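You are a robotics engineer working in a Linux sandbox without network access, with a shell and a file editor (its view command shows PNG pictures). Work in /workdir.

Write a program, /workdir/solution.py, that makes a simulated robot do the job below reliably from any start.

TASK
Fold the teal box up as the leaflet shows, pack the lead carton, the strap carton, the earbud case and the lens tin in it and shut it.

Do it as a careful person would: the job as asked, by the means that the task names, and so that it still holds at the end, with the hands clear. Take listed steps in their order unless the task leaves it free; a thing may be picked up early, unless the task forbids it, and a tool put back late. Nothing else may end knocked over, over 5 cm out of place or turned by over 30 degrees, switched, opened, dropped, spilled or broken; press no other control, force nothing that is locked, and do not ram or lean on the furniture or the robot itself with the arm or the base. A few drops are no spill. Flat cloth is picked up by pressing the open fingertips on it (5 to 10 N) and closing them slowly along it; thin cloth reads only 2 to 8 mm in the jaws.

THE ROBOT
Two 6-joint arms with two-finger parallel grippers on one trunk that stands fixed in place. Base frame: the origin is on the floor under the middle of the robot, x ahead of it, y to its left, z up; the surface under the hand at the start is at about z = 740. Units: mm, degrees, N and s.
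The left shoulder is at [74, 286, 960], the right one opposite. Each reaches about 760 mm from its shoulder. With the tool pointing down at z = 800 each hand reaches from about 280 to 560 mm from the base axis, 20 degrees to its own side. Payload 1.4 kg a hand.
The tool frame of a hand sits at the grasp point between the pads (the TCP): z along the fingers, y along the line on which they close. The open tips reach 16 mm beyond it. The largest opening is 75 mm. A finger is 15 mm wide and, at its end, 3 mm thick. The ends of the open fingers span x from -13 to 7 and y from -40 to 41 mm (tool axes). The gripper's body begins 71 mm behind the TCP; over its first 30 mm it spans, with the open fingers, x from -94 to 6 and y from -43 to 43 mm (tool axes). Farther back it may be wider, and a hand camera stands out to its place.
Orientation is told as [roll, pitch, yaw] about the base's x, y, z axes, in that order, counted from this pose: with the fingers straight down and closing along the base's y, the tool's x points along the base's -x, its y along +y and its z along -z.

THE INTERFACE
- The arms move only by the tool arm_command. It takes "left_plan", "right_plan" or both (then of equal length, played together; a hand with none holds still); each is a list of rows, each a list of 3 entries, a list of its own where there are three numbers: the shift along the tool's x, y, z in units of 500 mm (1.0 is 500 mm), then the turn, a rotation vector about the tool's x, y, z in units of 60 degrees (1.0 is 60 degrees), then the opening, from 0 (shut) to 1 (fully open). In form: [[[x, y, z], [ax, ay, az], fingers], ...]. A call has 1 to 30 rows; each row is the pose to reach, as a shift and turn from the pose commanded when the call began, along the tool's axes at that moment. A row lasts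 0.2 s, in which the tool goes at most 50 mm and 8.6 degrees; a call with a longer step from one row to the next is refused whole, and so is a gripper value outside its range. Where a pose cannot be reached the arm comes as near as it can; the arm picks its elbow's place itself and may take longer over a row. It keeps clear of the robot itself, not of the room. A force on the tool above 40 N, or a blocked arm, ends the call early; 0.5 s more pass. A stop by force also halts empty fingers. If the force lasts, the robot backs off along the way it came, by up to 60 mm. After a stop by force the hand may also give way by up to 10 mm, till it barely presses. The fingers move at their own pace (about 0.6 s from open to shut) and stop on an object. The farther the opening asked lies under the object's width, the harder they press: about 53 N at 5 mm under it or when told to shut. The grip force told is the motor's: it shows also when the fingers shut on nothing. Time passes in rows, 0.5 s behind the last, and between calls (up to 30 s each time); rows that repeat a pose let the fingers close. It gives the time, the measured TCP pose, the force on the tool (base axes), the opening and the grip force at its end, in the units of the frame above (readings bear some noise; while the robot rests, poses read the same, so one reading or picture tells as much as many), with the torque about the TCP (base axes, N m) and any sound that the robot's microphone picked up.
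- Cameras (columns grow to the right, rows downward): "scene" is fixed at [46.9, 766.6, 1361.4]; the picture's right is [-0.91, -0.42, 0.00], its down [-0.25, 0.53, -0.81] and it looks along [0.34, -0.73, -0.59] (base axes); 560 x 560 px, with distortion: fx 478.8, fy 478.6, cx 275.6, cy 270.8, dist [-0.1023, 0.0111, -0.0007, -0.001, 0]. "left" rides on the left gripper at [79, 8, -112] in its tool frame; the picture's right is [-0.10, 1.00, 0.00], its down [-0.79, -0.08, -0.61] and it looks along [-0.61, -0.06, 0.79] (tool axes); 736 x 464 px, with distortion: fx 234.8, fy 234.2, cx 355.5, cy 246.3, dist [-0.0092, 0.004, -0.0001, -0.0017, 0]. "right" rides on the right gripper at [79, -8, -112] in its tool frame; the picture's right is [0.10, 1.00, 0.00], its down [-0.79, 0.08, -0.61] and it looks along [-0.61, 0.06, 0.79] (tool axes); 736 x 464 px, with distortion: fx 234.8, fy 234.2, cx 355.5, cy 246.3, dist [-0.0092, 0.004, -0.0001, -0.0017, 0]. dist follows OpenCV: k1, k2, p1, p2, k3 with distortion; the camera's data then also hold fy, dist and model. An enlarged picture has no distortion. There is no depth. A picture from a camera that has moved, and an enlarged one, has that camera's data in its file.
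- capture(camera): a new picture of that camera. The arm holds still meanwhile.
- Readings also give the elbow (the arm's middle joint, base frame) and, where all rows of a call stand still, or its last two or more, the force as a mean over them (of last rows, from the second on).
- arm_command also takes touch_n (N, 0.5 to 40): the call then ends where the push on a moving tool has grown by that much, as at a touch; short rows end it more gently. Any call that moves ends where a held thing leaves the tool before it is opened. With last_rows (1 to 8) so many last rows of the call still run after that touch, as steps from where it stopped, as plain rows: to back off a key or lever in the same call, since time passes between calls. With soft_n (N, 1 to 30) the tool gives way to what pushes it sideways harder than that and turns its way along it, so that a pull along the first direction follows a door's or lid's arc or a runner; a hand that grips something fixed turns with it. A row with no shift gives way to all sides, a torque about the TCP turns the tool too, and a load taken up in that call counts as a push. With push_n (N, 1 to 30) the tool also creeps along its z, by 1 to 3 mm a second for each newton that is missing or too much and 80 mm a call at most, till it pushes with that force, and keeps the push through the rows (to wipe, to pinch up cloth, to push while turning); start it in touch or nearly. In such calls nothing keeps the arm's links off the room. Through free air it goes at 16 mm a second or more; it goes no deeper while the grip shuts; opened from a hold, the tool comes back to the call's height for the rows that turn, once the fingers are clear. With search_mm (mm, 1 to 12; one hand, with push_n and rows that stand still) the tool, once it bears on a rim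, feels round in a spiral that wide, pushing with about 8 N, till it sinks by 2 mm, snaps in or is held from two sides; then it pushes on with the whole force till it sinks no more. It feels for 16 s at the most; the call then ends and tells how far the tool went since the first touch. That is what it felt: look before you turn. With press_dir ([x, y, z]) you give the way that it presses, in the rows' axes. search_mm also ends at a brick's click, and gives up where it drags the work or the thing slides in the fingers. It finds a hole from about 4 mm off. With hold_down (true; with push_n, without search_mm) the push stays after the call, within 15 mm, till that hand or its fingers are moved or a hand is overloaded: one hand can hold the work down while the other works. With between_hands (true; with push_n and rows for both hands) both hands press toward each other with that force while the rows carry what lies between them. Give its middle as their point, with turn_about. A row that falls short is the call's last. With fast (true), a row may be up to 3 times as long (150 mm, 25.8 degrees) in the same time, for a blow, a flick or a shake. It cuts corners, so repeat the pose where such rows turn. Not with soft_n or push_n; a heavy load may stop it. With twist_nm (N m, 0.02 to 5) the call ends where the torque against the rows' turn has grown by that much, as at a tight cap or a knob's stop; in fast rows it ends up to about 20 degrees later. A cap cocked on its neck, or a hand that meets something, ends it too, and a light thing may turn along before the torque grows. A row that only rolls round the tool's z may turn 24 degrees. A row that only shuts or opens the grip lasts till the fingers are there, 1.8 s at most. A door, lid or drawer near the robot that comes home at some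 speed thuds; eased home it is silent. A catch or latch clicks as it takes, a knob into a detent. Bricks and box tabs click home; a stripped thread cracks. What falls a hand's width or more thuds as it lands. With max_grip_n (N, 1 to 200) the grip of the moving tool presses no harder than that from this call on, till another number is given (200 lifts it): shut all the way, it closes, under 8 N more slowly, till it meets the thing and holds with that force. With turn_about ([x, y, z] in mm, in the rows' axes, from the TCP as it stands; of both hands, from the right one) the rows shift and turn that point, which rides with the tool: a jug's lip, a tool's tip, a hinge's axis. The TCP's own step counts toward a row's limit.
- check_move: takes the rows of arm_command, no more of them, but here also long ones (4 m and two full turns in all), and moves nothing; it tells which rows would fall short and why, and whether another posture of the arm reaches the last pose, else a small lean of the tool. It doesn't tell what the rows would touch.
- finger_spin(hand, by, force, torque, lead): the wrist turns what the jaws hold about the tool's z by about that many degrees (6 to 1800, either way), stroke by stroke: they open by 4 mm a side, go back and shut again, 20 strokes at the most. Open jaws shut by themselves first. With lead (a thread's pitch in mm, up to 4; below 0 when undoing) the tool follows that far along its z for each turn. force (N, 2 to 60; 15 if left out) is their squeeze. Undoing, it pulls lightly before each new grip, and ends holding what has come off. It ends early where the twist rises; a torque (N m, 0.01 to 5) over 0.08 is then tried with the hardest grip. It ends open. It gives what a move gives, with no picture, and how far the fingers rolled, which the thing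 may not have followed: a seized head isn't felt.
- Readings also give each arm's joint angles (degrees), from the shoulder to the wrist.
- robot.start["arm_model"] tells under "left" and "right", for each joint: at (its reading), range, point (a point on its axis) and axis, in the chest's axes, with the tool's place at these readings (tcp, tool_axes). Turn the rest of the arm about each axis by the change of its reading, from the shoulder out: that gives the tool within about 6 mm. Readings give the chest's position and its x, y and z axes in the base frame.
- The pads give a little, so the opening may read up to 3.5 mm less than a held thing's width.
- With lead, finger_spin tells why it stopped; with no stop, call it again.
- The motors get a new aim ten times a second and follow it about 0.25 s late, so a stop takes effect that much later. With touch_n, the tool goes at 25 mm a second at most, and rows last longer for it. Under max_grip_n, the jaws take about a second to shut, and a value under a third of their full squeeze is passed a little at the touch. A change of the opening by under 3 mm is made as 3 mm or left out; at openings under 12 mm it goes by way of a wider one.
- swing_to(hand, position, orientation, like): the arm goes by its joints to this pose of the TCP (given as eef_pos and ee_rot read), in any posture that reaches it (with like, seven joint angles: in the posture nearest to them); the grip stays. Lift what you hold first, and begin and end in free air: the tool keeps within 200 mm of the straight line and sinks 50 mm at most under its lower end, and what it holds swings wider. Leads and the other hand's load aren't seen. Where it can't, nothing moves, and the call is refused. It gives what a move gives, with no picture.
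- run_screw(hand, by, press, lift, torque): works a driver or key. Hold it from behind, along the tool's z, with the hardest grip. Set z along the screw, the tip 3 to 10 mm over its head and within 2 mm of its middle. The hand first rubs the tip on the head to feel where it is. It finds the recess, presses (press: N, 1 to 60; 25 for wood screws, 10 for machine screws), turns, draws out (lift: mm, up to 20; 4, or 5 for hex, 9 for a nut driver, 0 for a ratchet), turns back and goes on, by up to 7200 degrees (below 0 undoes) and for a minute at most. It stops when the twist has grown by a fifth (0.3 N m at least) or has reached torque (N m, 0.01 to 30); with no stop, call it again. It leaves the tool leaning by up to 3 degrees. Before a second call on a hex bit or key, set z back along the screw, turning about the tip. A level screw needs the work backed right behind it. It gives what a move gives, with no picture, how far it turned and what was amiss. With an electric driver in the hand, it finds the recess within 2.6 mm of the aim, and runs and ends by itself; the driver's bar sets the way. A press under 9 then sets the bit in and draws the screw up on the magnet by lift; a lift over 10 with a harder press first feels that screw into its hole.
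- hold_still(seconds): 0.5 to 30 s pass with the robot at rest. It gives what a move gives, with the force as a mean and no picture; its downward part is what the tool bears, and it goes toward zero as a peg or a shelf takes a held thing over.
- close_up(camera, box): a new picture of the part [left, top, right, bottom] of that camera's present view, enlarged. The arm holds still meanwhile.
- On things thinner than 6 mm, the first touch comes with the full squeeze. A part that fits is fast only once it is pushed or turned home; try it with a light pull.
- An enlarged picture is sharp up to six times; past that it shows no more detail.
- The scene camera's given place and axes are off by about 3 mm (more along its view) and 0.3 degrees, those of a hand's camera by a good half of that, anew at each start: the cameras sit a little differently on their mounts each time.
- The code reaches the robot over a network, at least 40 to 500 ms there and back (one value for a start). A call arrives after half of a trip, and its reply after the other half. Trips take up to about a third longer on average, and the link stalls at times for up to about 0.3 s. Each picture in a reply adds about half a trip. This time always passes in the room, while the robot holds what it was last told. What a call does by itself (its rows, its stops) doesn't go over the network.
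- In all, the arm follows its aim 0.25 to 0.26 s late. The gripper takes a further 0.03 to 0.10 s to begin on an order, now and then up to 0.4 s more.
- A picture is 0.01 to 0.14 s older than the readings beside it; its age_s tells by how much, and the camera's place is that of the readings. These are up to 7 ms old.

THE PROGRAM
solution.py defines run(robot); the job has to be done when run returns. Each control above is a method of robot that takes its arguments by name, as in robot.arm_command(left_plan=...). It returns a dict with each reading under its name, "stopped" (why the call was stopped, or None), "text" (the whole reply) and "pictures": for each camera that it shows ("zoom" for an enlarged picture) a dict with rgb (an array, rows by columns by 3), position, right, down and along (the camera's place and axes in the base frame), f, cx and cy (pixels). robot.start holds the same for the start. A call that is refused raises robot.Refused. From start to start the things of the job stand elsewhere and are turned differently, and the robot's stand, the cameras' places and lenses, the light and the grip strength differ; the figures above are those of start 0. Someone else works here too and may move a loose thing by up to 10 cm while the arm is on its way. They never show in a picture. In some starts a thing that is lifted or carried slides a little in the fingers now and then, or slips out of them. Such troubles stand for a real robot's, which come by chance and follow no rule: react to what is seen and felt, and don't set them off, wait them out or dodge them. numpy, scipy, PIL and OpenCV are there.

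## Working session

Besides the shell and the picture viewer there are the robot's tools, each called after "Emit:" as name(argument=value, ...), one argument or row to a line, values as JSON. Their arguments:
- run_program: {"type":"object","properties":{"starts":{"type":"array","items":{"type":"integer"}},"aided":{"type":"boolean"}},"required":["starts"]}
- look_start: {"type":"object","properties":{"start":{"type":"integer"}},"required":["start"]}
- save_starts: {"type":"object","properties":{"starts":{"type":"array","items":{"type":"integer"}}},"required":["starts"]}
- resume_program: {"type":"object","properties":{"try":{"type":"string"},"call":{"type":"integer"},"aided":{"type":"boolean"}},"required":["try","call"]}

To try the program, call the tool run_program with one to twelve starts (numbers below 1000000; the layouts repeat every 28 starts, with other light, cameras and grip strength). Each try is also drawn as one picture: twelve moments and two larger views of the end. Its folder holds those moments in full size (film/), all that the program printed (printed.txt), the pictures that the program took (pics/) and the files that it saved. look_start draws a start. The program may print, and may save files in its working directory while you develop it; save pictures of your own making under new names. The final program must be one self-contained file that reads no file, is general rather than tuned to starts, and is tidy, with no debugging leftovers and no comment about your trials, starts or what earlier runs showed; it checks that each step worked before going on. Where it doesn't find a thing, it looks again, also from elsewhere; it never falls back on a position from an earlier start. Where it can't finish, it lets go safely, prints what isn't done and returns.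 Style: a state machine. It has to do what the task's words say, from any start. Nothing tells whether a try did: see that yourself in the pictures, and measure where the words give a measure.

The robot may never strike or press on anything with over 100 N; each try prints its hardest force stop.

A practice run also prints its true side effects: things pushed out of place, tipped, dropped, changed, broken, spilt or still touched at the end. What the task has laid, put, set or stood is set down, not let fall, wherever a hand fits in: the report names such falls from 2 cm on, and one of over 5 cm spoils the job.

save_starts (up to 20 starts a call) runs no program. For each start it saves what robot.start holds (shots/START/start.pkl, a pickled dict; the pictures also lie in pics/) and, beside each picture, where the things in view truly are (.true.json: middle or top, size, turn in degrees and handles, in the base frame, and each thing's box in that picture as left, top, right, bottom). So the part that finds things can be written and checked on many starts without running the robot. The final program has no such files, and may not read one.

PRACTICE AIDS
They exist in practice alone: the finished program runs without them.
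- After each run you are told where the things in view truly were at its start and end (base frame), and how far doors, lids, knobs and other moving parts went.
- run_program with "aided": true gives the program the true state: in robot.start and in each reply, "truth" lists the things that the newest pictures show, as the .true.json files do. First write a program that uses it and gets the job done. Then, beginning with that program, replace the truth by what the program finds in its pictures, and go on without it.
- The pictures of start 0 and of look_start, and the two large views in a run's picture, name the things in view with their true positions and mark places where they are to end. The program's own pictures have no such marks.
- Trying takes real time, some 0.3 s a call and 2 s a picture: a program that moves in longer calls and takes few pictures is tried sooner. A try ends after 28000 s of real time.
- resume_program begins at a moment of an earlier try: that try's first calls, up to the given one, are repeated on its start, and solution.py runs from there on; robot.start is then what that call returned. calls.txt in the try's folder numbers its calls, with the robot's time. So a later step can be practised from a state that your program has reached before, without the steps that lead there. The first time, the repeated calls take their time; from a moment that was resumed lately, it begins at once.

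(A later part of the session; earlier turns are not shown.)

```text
truly, at the start (base frame, mm): teal box middle [392.0, 174.0, 741.0], turned -23.0 degrees; lead carton middle [337.0, -11.0, 753.0], turned -56.0 degrees; teal box inside top [393.0, 175.0, 743.0], turned -23.0 degrees; strap carton middle [495.0, -51.0, 748.0], turned -72.0 degrees; earbud case middle [593.0, -161.0, 750.0], turned 179.0 degrees; lens tin middle [449.0, -156.0, 749.0], turned 119.0 degrees; teal box front wall middle [352.0, 79.0, 741.0], turned to -0.0 degrees (shut 90.0, open 0.0); teal box wall top middle [340.0, 51.0, 741.0], turned to -0.0 degrees (shut 90.0, open 0.0); teal box left front ear middle [239.0, 127.0, 742.0], turned to -0.0 degrees (shut 90.0, open 0.0); teal box inner wall middle [329.0, 24.0, 741.0], turned to -0.0 degrees (shut 90.0, open 0.0); teal box left side middle [279.0, 222.0, 741.0], turned to -0.0 degrees (shut 90.0, open 0.0); teal box right front ear middle [465.0, 31.0, 742.0], turned to -0.0 degrees (shut 90.0, open 0.0); teal box right side middle [506.0, 125.0, 741.0], turned to -0.0 degrees (shut 90.0, open 0.0); teal box back wall middle [433.0, 269.0, 741.0], turned to 0.0 degrees (shut 90.0, open 0.0); teal box left back ear middle [319.0, 316.0, 741.0], turned to 0.0 degrees (shut 90.0, open 0.0); teal box right back ear middle [546.0, 220.0, 741.0], turned to 0.0 degrees (shut 90.0, open 0.0)
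truly, at the end (base frame, mm): teal box middle [420.0, -54.0, 741.0], turned -2.0 degrees; lead carton middle [462.0, -83.0, 753.0], turned -2.0 degrees; teal box inside top [420.0, -52.0, 743.0], turned -2.0 degrees; strap carton middle [375.0, -83.0, 751.0], turned -2.0 degrees; earbud case middle [382.0, -26.0, 753.0], turned 178.0 degrees; lens tin middle [468.0, -25.0, 752.0], turned -81.0 degrees
truly, parts that move: teal box front wall turns from 90 (shut) to 0 (open) degrees: -0 at the start, -2.2 to 94.5 on the way, 89.7 at the end; teal box wall top turns from 90 (shut) to 0 (open) degrees: -0 at the start, -0.2 to 84.1 on the way, 73 at the end; teal box left front ear turns from 90 (shut) to 0 (open) degrees: -0 at the start, -76.4 to 107.9 on the way, 89.6 at the end; teal box inner wall turns from 90 (shut) to 0 (open) degrees: -0 at the start, -0 to 127.9 on the way, 105.9 at the end; teal box left side turns from 90 (shut) to 0 (open) degrees: -0 at the start, -0 to 160.7 on the way, 89.7 at the end; teal box right front ear turns from 90 (shut) to 0 (open) degrees: -0 at the start, -33.1 to 130.1 on the way, 89.6 at the end; teal box right side turns from 90 (shut) to 0 (open) degrees: -0 at the start, -0 to 149.8 on the way, 89.7 at the end; teal box back wall turns from 90 (shut) to 0 (open) degrees: 0 at the start, -3.1 to 90.5 on the way, 87.8 at the end
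Trouble in 'turn the near front ear in': the right hand has not got the card between its pads.
Trouble in 'turn the near front ear in': the right hand has not got the card between its pads.
Trouble in 'turn the near front ear in': the right hand does not see the box as expected.
Trouble in 'fold the front wall': a move ended early: stopped in row 19 (right hand): the held thing left the tool; the commanded pose is now the meas
Trouble in 'lock the front wall': a move ended early: stopped in row 4 (right hand): the arm was blocked (hand on something outside); the commanded po
Trouble in 'lock the front wall': a move ended early: stopped in row 7 (right hand): the force on the tool passed its limit at 40 N (the readings are 
Trouble in 'fold the front wall': the right hand has not got the card between its pads.
The box is folded, packed and shut.

start 53: the program ran to its end; ended at 615 s after 274 calls; force stops 0; side effects: none; picture: runs/109_start53/film.png
truly, at the start (base frame, mm): teal box middle [491.0, 51.0, 741.0], turned 2.0 degrees; lead carton middle [540.0, -238.0, 750.0], turned -154.0 degrees; teal box inside top [491.0, 53.0, 743.0], turned 2.0 degrees; strap carton middle [730.0, -163.0, 748.0], turned -172.0 degrees; earbud case middle [435.0, -252.0, 750.0], turned -78.0 degrees; lens tin middle [680.0, -246.0, 749.0], turned -39.0 degrees; teal box left side middle [368.0, 47.0, 741.0], turned to 0.0 degrees (shut 90.0, open 0.0); teal box left back ear middle [364.0, 150.0, 741.0], turned to 0.0 degrees (shut 90.0, open 0.0); teal box left front ear middle [371.0, -55.0, 741.0], turned to -0.0 degrees (shut 90.0, open 0.0); teal box back wall middle [487.0, 154.0, 741.0], turned to -0.0 degrees (shut 90.0, open 0.0);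 teal box left lid wing middle [372.0, 252.0, 741.0], turned to 0.0 degrees (shut 90.0, open 0.0); teal box front wall middle [494.0, -52.0, 741.0], turned to -0.0 degrees (shut 90.0, open 0.0); teal box inner wall middle [496.0, -112.0, 741.0], turned to -0.0 degrees (shut 90.0, open 0.0); teal box wall top middle [495.0, -82.0, 741.0], turned to -0.0 degrees (shut 90.0, open 0.0); teal box lid middle [484.0, 252.0, 741.0], turned to 0.0 degrees (shut 90.0, open 0.0); teal box right side middle [614.0, 55.0, 741.0], turned to 0.0 degrees (shut 90.0, open 0.0)
truly, at the end (base frame, mm): teal box middle [404.0, 137.0, 742.0], turned -3.0 degrees; lead carton middle [540.0, -238.0, 750.0], turned -154.0 degrees; teal box inside top [404.0, 139.0, 743.0], turned -3.0 degrees; strap carton middle [730.0, -163.0, 748.0], turned -172.0 degrees; earbud case middle [435.0, -252.0, 750.0], turned -78.0 degrees; lens tin middle [680.0, -246.0, 749.0], turned -39.0 degrees
truly, parts that move: teal box left side turns from 90 (shut) to 0 (open) degrees: 0 at the start, 0 to 152.1 on the way, 90.5 at the end; teal box left back ear turns from 90 (shut) to 0 (open) degrees: 0 at the start, -41.9 to 0.2 on the way, -21.5 at the end; teal box left front ear turns from 90 (shut) to 0 (open) degrees: -0 at the start, -41.6 to -0 on the way, -21.2 at the end; teal box back wall turns from 90 (shut) to 0 (open) degrees: -0 at the start, -1.4 to 0.9 on the way, -0.1 at the end; teal box left lid wing turns from 90 (shut) to 0 (open) degrees: 0 at the start, 0 to 0 on the way, 0 at the end; teal box front wall turns from 90 (shut) to 0 (open) degrees: -0 at the start, -0 to 1.2 on the way, 0.6 at the end; teal box inner wall turns from 90 (shut) to 0 (open) degrees: -0 at the start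, -0.1 to -0 on the way, -0 at the end; teal box wall top turns from 90 (shut) to 0 (open) degrees: -0 at the start, -0.1 to -0 on the way, -0 at the end
Trouble in 'turn the near back ear in': the right hand does not see the box as expected.
Trouble in 'turn the near back ear in': the right hand does not see the box as expected.
Trouble in 'turn the near back ear in': the right hand does not see the box as expected.
Trouble in 'turn the near back ear in': the right hand does not see the box as expected.
Trouble in 'turn the near back ear in': the right hand does not see the box as expected.
Trouble in 'turn the near back ear in': the right hand does not see the box as expected.
Trouble in 'turn the near back ear in': the right hand does not see the box as expected.
Trouble in 'turn the near back ear in': the right hand does not see the box as expected.
Not done: turn the near back ear in, turn the far back ear in, turn the near front ear in, turn the far front ear in, fold the front wall, lock the fr

start 39: the program ran to its end; ended at 2127 s after 820 calls; force stops 1, the hardest at 40 N; side effects: none; picture: runs/109_start39/film.png
truly, at the start (base frame, mm): teal box middle [506.0, 214.0, 742.0], turned -18.0 degrees; lead carton middle [659.0, -133.0, 750.0], turned 50.0 degrees; teal box inside top [507.0, 216.0, 743.0], turned -18.0 degrees; strap carton middle [431.0, -84.0, 748.0], turned 88.0 degrees; earbud case middle [538.0, -169.0, 750.0], turned -142.0 degrees; lens tin middle [537.0, -90.0, 749.0], turned 98.0 degrees; yellow lead middle [437.0, -435.0, 742.0]; teal box left front ear middle [357.0, 155.0, 742.0], turned to -0.0 degrees (shut 90.0, open 0.0); teal box left side middle [389.0, 253.0, 742.0], turned to -0.0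 degrees (shut 90.0, open 0.0); teal box front wall middle [474.0, 116.0, 742.0], turned to 0.0 degrees (shut 90.0, open 0.0); teal box wall top middle [465.0, 88.0, 742.0], turned to -0.0 degrees (shut 90.0, open 0.0); teal box inner wall middle [455.0, 60.0, 742.0], turned to 0.0 degrees (shut 90.0, open 0.0); large yellow plug middle [558.0, -459.0, 744.0], turned -90.0 degrees; teal box left back ear middle [421.0, 350.0, 742.0], turned to -0.0 degrees (shut 90.0, open 0.0); small yellow plug middle [557.0, -411.0, 744.0], turned -90.0 degrees; small red plug middle [557.0, -521.0, 744.0], turned -90.0 degrees
truly, at the end (base frame, mm): teal box middle [420.0, -44.0, 741.0], turned 0.0 degrees; lead carton middle [463.0, -69.0, 753.0], turned 0.0 degrees; teal box inside top [420.0, -42.0, 743.0], turned 0.0 degrees; strap carton middle [379.0, -73.0, 751.0], turned 2.0 degrees; earbud case middle [379.0, -16.0, 753.0], turned 180.0 degrees; lens tin middle [465.0, -9.0, 752.0], turned -172.0 degrees
truly, parts that move: teal box left front ear turns from 90 (shut) to 0 (open) degrees: -0 at the start, -35.4 to 149.2 on the way, 89.6 at the end; teal box left side turns from 90 (shut) to 0 (open) degrees: -0 at the start, -0 to 150.4 on the way, 89.8 at the end; teal box front wall turns from 90 (shut) to 0 (open) degrees: 0 at the start, -0.6 to 90.6 on the way, 89.8 at the end; teal box wall top turns from 90 (shut) to 0 (open) degrees: -0 at the start, -0.2 to 82.3 on the way, 72.5 at the end; teal box inner wall turns from 90 (shut) to 0 (open) degrees: 0 at the start, -0.1 to 129.4 on the way, 106.4 at the end; teal box left back ear turns from 90 (shut) to 0 (open) degrees: -0 at the start, -35.7 to 148.7 on the way, 89.5 at the end; teal box right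 front ear turns from 90 (shut) to 0 (open) degrees: -0 at the start, -31.4 to 147.6 on the way, 89.6 at the end; teal box right side turns from 90 (shut) to 0 (open) degrees: -0 at the start, -0 to 149.3 on the way, 89.8 at the end
Trouble in 'fold the near side wall': a move ended early: stopped in row 11 (left hand): the force on the tool passed its limit at 40 N (the readings 
Trouble in 'shut the lid': a move ended early: stopped in row 5 (left hand): the held thing left the tool; the commanded pose is now the measured one.
The box is folded, packed and shut.
```

```bash
cd /workdir; ls; wc -l src/*; cat src/a_geom* src/b_arms*
```

```text
dev
pics
runs
shots
solution.py
src
start0
tmp
   107 src/a_geom.py
   278 src/b_arms.py
   449 src/c_sight.py
   264 src/d_bench.py
   568 src/e_folds.py
   239 src/f_things.py
   109 src/g_shut.py
    99 src/h_job.py
  2113 total
from collections import Counter, namedtuple
from functools import cache
from itertools import product

import cv2
import numpy as np
from scipy.ndimage import map_coordinates
from scipy.optimize import least_squares
from scipy.spatial.transform import Rotation

TABLE_Z = 740.0
U, V, W = np.eye(3)
ZERO = np.zeros(3)
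TOOL_DOWN = np.diag([-1.0, 1.0, -1.0])
HANDS = ("left", "right")


class Trouble(Exception):
    """A step cannot be done or did not work."""


# ---------------------------------------------------------------- geometry

def vec(*values):
    return np.array(values, float)


def unit(a):
    return a / np.linalg.norm(a)


def sin(deg):
    return np.sin(np.radians(deg))


def cos(deg):
    return np.cos(np.radians(deg))


def wrap(deg, period=360.0):
    return (deg + period / 2) % period - period / 2


def from_rotvec(deg):
    return cv2.Rodrigues(np.radians(np.asarray(deg, float)))[0]


def to_rotvec(R):
    return np.degrees(Rotation.from_matrix(R).as_rotvec())


def turn(axis, deg):
    return from_rotvec(unit(np.asarray(axis, float)) * deg)


def heading(direction):
    return np.degrees(np.arctan2(direction[1], direction[0]))


def tool(yaw, pitch=0.0, roll=0.0):
    """Tool axes for the angles in which the robot reads its orientation."""
    return turn(W, yaw) @ turn(V, pitch) @ turn(U, roll) @ TOOL_DOWN


class Frame:
    """A rigid placement: local coordinates to outer ones."""

    def __init__(self, R=np.eye(3), t=ZERO):
        self.R, self.t = np.array(R, float), np.array(t, float)

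    def __call__(self, points):
        return np.asarray(points, float) @ self.R.T + self.t

    def __matmul__(self, other):
        return Frame(self.R @ other.R, self(other.t))

    def inverse(self):
        return Frame(self.R.T, -self.R.T @ self.t)

    @staticmethod
    def about(point, R):
        return Frame(R, point - R @ point)

    @staticmethod
    def on_table(x, y, yaw):
        return Frame(turn(W, yaw), (x, y, TABLE_Z))

    @property
    def yaw(self):
        return heading(self.R[:, 0])

    def laid_flat(self):
        return Frame.on_table(*self.t[:2], self.yaw)


WORLD = Frame()


def apart(a, b):
    """Distance and angle between two frames."""
    return np.linalg.norm(b.t - a.t), np.linalg.norm(to_rotvec(b.R @ a.R.T))


def between(a, b, share):
    return Frame(from_rotvec(share * to_rotvec(b.R @ a.R.T)) @ a.R, a.t + share * (b.t - a.t))


# -------------------------------------------------------------------- arms

JOINTS = [0, 1, 3, 4, 5, 6]                       # the readings that belong to moving joints
JOINT_PLAY = vec(0.27, 1.05, 0.8, 0.78, 0.78, 0.75)  # degrees by which friction holds a joint back
JOINT_SAG = vec(0.0, 0.1, 0.17, 0.05, 0.1, 0.0)
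JOINT_STIFFNESS = vec(80, 80, 80, 11, 11, 11)     # N m / rad
STRAIGHT_ELBOW = 30.0
SPARE = vec(5, 5, 26, 6, 6, 6)                    # joint travel that a plan leaves unused
MOST_BEND = vec(105, 23)                          # mm and degrees by which a command may lead the tool
HULL = vec((0, 0, 0), (79, 0, -112), (-60, 0, -90), (0, 0, -185))   # TCP, camera, gripper, wrist
STAND = vec(205, 180, 230, 200)                   # how near in x these may come to the robot's stand
PARKED = vec(42, -15, 60, 0, 90, 0)               # high up, out of the scene camera's view
TIP = 16.0                                        # fingertips beyond the TCP
OPEN = 75.0

# A way point: the middle between the fingertips, the tool axes, the opening, the force that the
# hand is to exert and its point of attack seen from that middle. None keeps the last value.
At = namedtuple("At", "tip R gap push lever", defaults=(None, None, None, None, ZERO))


class Chain:
    """Kinematics of one arm, from the model that the robot tells."""

    def __init__(self, model, chest):
        self.zero = np.array(model["at"])[JOINTS]
        self.offsets = np.zeros(6)      # by which the joints truly stand beyond their readings
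        self.low, self.high = np.array(model["range"], float)[JOINTS].T
        self.low[2] = STRAIGHT_ELBOW
        self.points = chest(np.array(model["point"])[JOINTS])
        self.axes = np.array([unit(chest.R @ a) for a in np.array(model["axis"])[JOINTS]])
        axes = Rotation.from_matrix(np.array(model["tool_axes"]).T).as_matrix()
        self.tcp = chest @ Frame(axes, model["tcp"])

    def forward(self, q):
        """The TCP's frame, and each joint's point and axis."""
        R, t, points, axes = np.eye(3), ZERO, [], []
        for point, axis, angle in zip(self.points, self.axes, q + self.offsets - self.zero):
            points.append(R @ point + t)
            axes.append(R @ axis)
            Q = from_rotvec(axis * angle)
            R, t = R @ Q, t + R @ (point - Q @ point)
        return Frame(R, t) @ self.tcp, np.array(points), np.array(axes)

    def as_read(self, q):
        """The TCP's frame as the robot itself reckons it."""
        return self.forward(q - self.offsets)[0]

    def bend(self, q, load):
        """By how much the command has to lead the joints, for the fingertips to exert a load."""
        tcp, points, axes = self.forward(q)
        torque = np.cross(axes, (tcp(W * TIP) - points) / 1000) @ load[:3] + axes @ load[3:]
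        bend = np.degrees(torque / JOINT_STIFFNESS)
        return bend / max(1.0, *(apart(tcp, self.forward(q + bend)[0]) / MOST_BEND))

    def inverse(self, goal, q, margin=1.0):
        """Joint angles near q for a TCP frame, and how far they miss it."""
        for _ in range(30):
            tcp, points, axes = self.forward(q)
            miss = np.r_[goal.t - tcp.t, np.radians(to_rotvec(goal.R @ tcp.R.T)) * 200]
            if np.linalg.norm(miss) < 0.1:
                break
            J = np.vstack([np.cross(axes, tcp.t - points).T, axes.T * 200])
            step = np.degrees(np.linalg.solve(J.T @ J + 25 * np.eye(6), J.T @ miss))
            q = np.clip(q + step * min(1, 20 / np.abs(step).max()), self.low + margin, self.high - np.minimum(margin, 6))
        return q, np.linalg.norm(miss)

    def solve(self, goal, margin=1.0):
        """Like inverse, from the usual elbow-up posture."""
        shoulder = self.points[0]
        bearing = heading(goal.t - shoulder)
        roll = wrap(heading(goal.R[:, 1]) - 90 - bearing)
        mirror = np.sign(shoulder[1])
        return self.inverse(goal, vec(-mirror * bearing, 40, 95, 35, 90, np.clip(mirror * roll, -110, 110)), margin)


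class Arm:
    """One arm: what it is meant to do, what it was told, and what it reads."""

    def __init__(self, name, reading):
        self.name = name
        chest = Frame(np.array(reading["chest axes"]).T, reading["chest position"])
        self.chain = Chain(reading["arm_model"][name], chest)
        self.gap = OPEN
        self.read(reading)
        self.told = self.reading
        self.start_over()

    def read(self, reading):
        roll, pitch, yaw = reading[self.name + "_ee_rot"]
        self.reading = Frame(tool(yaw, pitch, roll), reading[self.name + "_eef_pos"])
        self.joints = np.array(reading[self.name + "_joint angles"])[JOINTS]
        self.force = np.array(reading[self.name + "_wrist_force"])
        self.opening = reading[self.name + "_finger_gap"]
        self.squeeze = reading[self.name + "_finger_force"]

    def start_over(self):
        self.aim = self.joints
        self.sense, self.trim, self.load = np.zeros(6), np.zeros(6), np.zeros(6)

    def correction(self):
        """What turns a pose that the robot tells for this hand into the true one."""
        return self.chain.forward(self.joints)[0] @ self.chain.as_read(self.joints).inverse()

    def tip_in(self, frame):
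        """The frame of the fingertips' middle, as measured, in the given frame."""
        return frame.inverse() @ self.correction() @ self.reading @ Frame(t=W * TIP)

    def aim_in(self, frame):
        return frame.inverse() @ self.chain.forward(self.aim)[0] @ Frame(t=W * TIP)

    @staticmethod
    def tcp_for(frame, tip, R):
        return frame @ Frame(R, tip - TIP * R[:, 2])

    @staticmethod
    def load_for(frame, at):
        return np.r_[frame.R @ at.push, frame.R @ np.cross(at.lever, at.push) / 1000]

    def row(self, q, load, gap):
        """The pose to tell so that the soft, sticky joints come to q and exert the load."""
        self.sense = np.clip(self.sense + (q - self.aim) / 0.12, -1, 1)
        self.aim, self.load, self.gap = q, load, gap
        told = q + JOINT_PLAY * self.sense - JOINT_SAG + self.trim + self.chain.bend(q, load)
        return self.chain.as_read(np.clip(told, self.chain.low + 0.5, self.chain.high - 0.5)), gap

    def stations(self, frame, way):
        """Fingertip frame, load and opening: now and at each way point."""
        result = [(self.aim_in(frame), self.load, self.gap)]
        for at in way:
            now, load, gap = result[-1]
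            if at.push is not None:
                load = self.load_for(frame, at)
            result.append((Frame(now.R if at.R is None else at.R, now.t if at.tip is None else at.tip),
                           load, gap if at.gap is None else at.gap))
        return result

    def along(self, frame, stations, counts):
        """Joint angles, loads and openings for straight lines between the stations."""
        q, steps = self.aim, []
        for (now, load, gap), (goal, new_load, new_gap), count in zip(stations, stations[1:], counts):
            for s in np.arange(1, count + 1) / count:
                tip = between(now, goal, s)
                q, miss = self.chain.inverse(self.tcp_for(frame, tip.t, tip.R), q)
                if miss > 6:
                    raise Trouble(f"the {self.name} hand cannot reach {frame(tip.t).round()}")
                steps.append((q, load + s * (new_load - load), gap + s * (new_gap - gap) if new_gap else 0.0))
        return steps

    def reaches(self, frame, way):
        """Whether all way points are in reach, clear of the stand and with some joint travel to spare."""
        for at in way:
            goal = self.tcp_for(frame, at.tip, at.R)
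            if not self.clear(goal):
                return False
            q, miss = self.chain.solve(goal, SPARE)
            if at.push is not None:
                goal = self.chain.forward(q + self.chain.bend(q, self.load_for(frame, at)))[0]
            if miss > 1 or not self.clear(goal):
                return False
        return True

    @staticmethod
    def clear(tcp):
        x, _, z = tcp(HULL).T
        return (x + 0.4 * np.maximum(812 - z, 0) > STAND).all()

    def across(self, frame, at):
        """The same for a swing by the joints, through free air."""
        goal = self.tcp_for(frame, at.tip, at.R)
        q, miss = self.chain.solve(goal)
        if miss > 6:
            raise Trouble(f"the {self.name} hand cannot reach {goal.t.round()}")
        return self.by_joints(q, self.gap if at.gap is None else at.gap)

    def by_joints(self, q, gap):
        count = int(np.ceil(max(np.abs(q - self.aim) / vec(4, 4, 4, 6, 6, 7)) + 1e-6))
        return [(self.aim + s * (q - self.aim), np.zeros(6), gap) for s in np.arange(1, count + 1) / count]


class Arms:
    """Sends the motions of both arms and takes their pictures."""

    def __init__(self, robot):
        self.robot = robot
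        self.left, self.right = (Arm(name, robot.start) for name in HANDS)
        self.scene_correction = WORLD
        self.clicks = 0

    def call(self, control, **arguments):
        try:
            reply = getattr(self.robot, control)(**arguments)
        except self.robot.Refused as refusal:
            raise Trouble(f"the robot refused: {refusal}") from None
        if "left_eef_pos" in reply:
            self.left.read(reply)
            self.right.read(reply)
        self.clicks += str(reply.get("heard")).count("click")
        return reply

    def move(self, frame, ways, speed=20.0, spin=6.0, **options):
        """Lead the arms of the dict through their way points, in step; speeds are per row."""
        stations = {arm: arm.stations(frame, way) for arm, way in ways.items()}
        counts = np.ones(max(map(len, ways.values())), int)
        for own in stations.values():
            for k, ((now, load, _), (goal, new_load, _)) in enumerate(zip(own, own[1:])):
                shift, swing = apart(now, goal)
                rows = max(shift / speed, swing / spin, np.linalg.norm((new_load - load)[:3]) / 5)
                counts[k] = max(counts[k], np.ceil(rows - 1e-3))
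        self.play({arm: arm.along(frame, own, counts) for arm, own in stations.items()}, **options)

    def swing(self, frame, goals):
        self.play({arm: arm.across(frame, at) for arm, at in goals.items()})

    def settle(self, arm):
        """Take out what the joints' friction has left of a move."""
        miss = arm.aim - arm.joints
        off = np.abs(miss) > vec(0.12, 0.12, 0.15, 0.35, 0.35, 0.6)
        if off.any():
            onward = off & (miss * arm.sense > 0.9 * np.abs(miss))
            arm.trim = np.where(onward, miss, 0.0)
            arm.sense = np.where(off, np.sign(miss), arm.sense)
            self.play({arm: [(arm.aim, arm.load, arm.gap)] * 2})
            arm.trim = np.zeros(6)

    def play(self, steps, **options):
        rows = self.short_rows({arm: [arm.row(*step) for step in own] for arm, own in self.eased(steps).items()})
        for first in range(0, len(rows), 30):
            part, plans = rows[first:first + 30], {}
            for arm in steps:
                back = arm.told.inverse()
                plans[arm.name + "_plan"] = [[(back(pose.t) / 500).tolist(), (to_rotvec(back.R @ pose.R) / 60).tolist(),
                                              float(np.clip(gap / OPEN, 0, 1))]
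                                             for pose, gap in (row[arm] for row in part)]
            reply = self.call("arm_command", **plans, **options)
            why = reply["stopped"] or next((line for line in reply["text"].splitlines() if "out of reach" in line), None)
            for arm in steps:
                arm.told = arm.reading if why else part[-1][arm][0]
            if why:
                raise Trouble(f"a move ended early: {why}")

    def anchor(self, arm):
        """Tell the arm its pose outright, so that both agree on it after a move that ended early."""
        roll, pitch, yaw = Rotation.from_matrix(arm.told.R @ TOOL_DOWN).as_euler("xyz", degrees=True)
        self.call("swing_to", hand=arm.name, position=arm.told.t.tolist(), orientation=[roll, pitch, yaw])

    @staticmethod
    def eased(steps):
        """The steps, divided where a stretched arm would move its joints fast under a load."""
        last, result = {arm: (arm.aim, arm.load) for arm in steps}, {arm: [] for arm in steps}
        for k in range(max(map(len, steps.values()))):
            goal = {arm: own[min(k, len(own) - 1)] for arm, own in steps.items()}
            count = 1 + int(max(np.abs(q - last[arm][0])[1:3].max() / np.interp(q[2], (60, 100), (1.0, 3.5))
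                                * (np.linalg.norm(load[:3]) > 8) for arm, (q, load, _) in goal.items()))
            for arm, (q, load, gap) in goal.items():
                result[arm] += [(q + s * (last[arm][0] - q), load + s * (last[arm][1] - load), gap)
                                for s in np.arange(count)[::-1] / count]
                last[arm] = q, load
        return result

    @staticmethod
    def short_rows(poses):
        """Rows for all arms together, none longer than the robot takes them."""
        last, rows = {arm: arm.told for arm in poses}, []
        for k in range(max(map(len, poses.values()))):
            goal = {arm: own[min(k, len(own) - 1)] for arm, own in poses.items()}
            count = int(np.max([vec(*apart(last[arm], goal[arm][0])) / (48, 8.4) for arm in poses])) + 1
            rows += [{arm: (between(last[arm], pose, s), gap) for arm, (pose, gap) in goal.items()}
                     for s in np.arange(1, count + 1) / count]
            last = {arm: pose for arm, (pose, _) in goal.items()}
        return rows

    def picture(self, camera, box=None):
        if box is None:
            picture = Picture(self.call("capture", camera=camera)["pictures"][camera])
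        else:
            picture = Picture(self.call("close_up", camera=camera, box=[float(b) for b in box])["pictures"]["zoom"])
        picture.camera = (getattr(self, camera).correction() if camera in HANDS else self.scene_correction) @ picture.camera
        return picture
```

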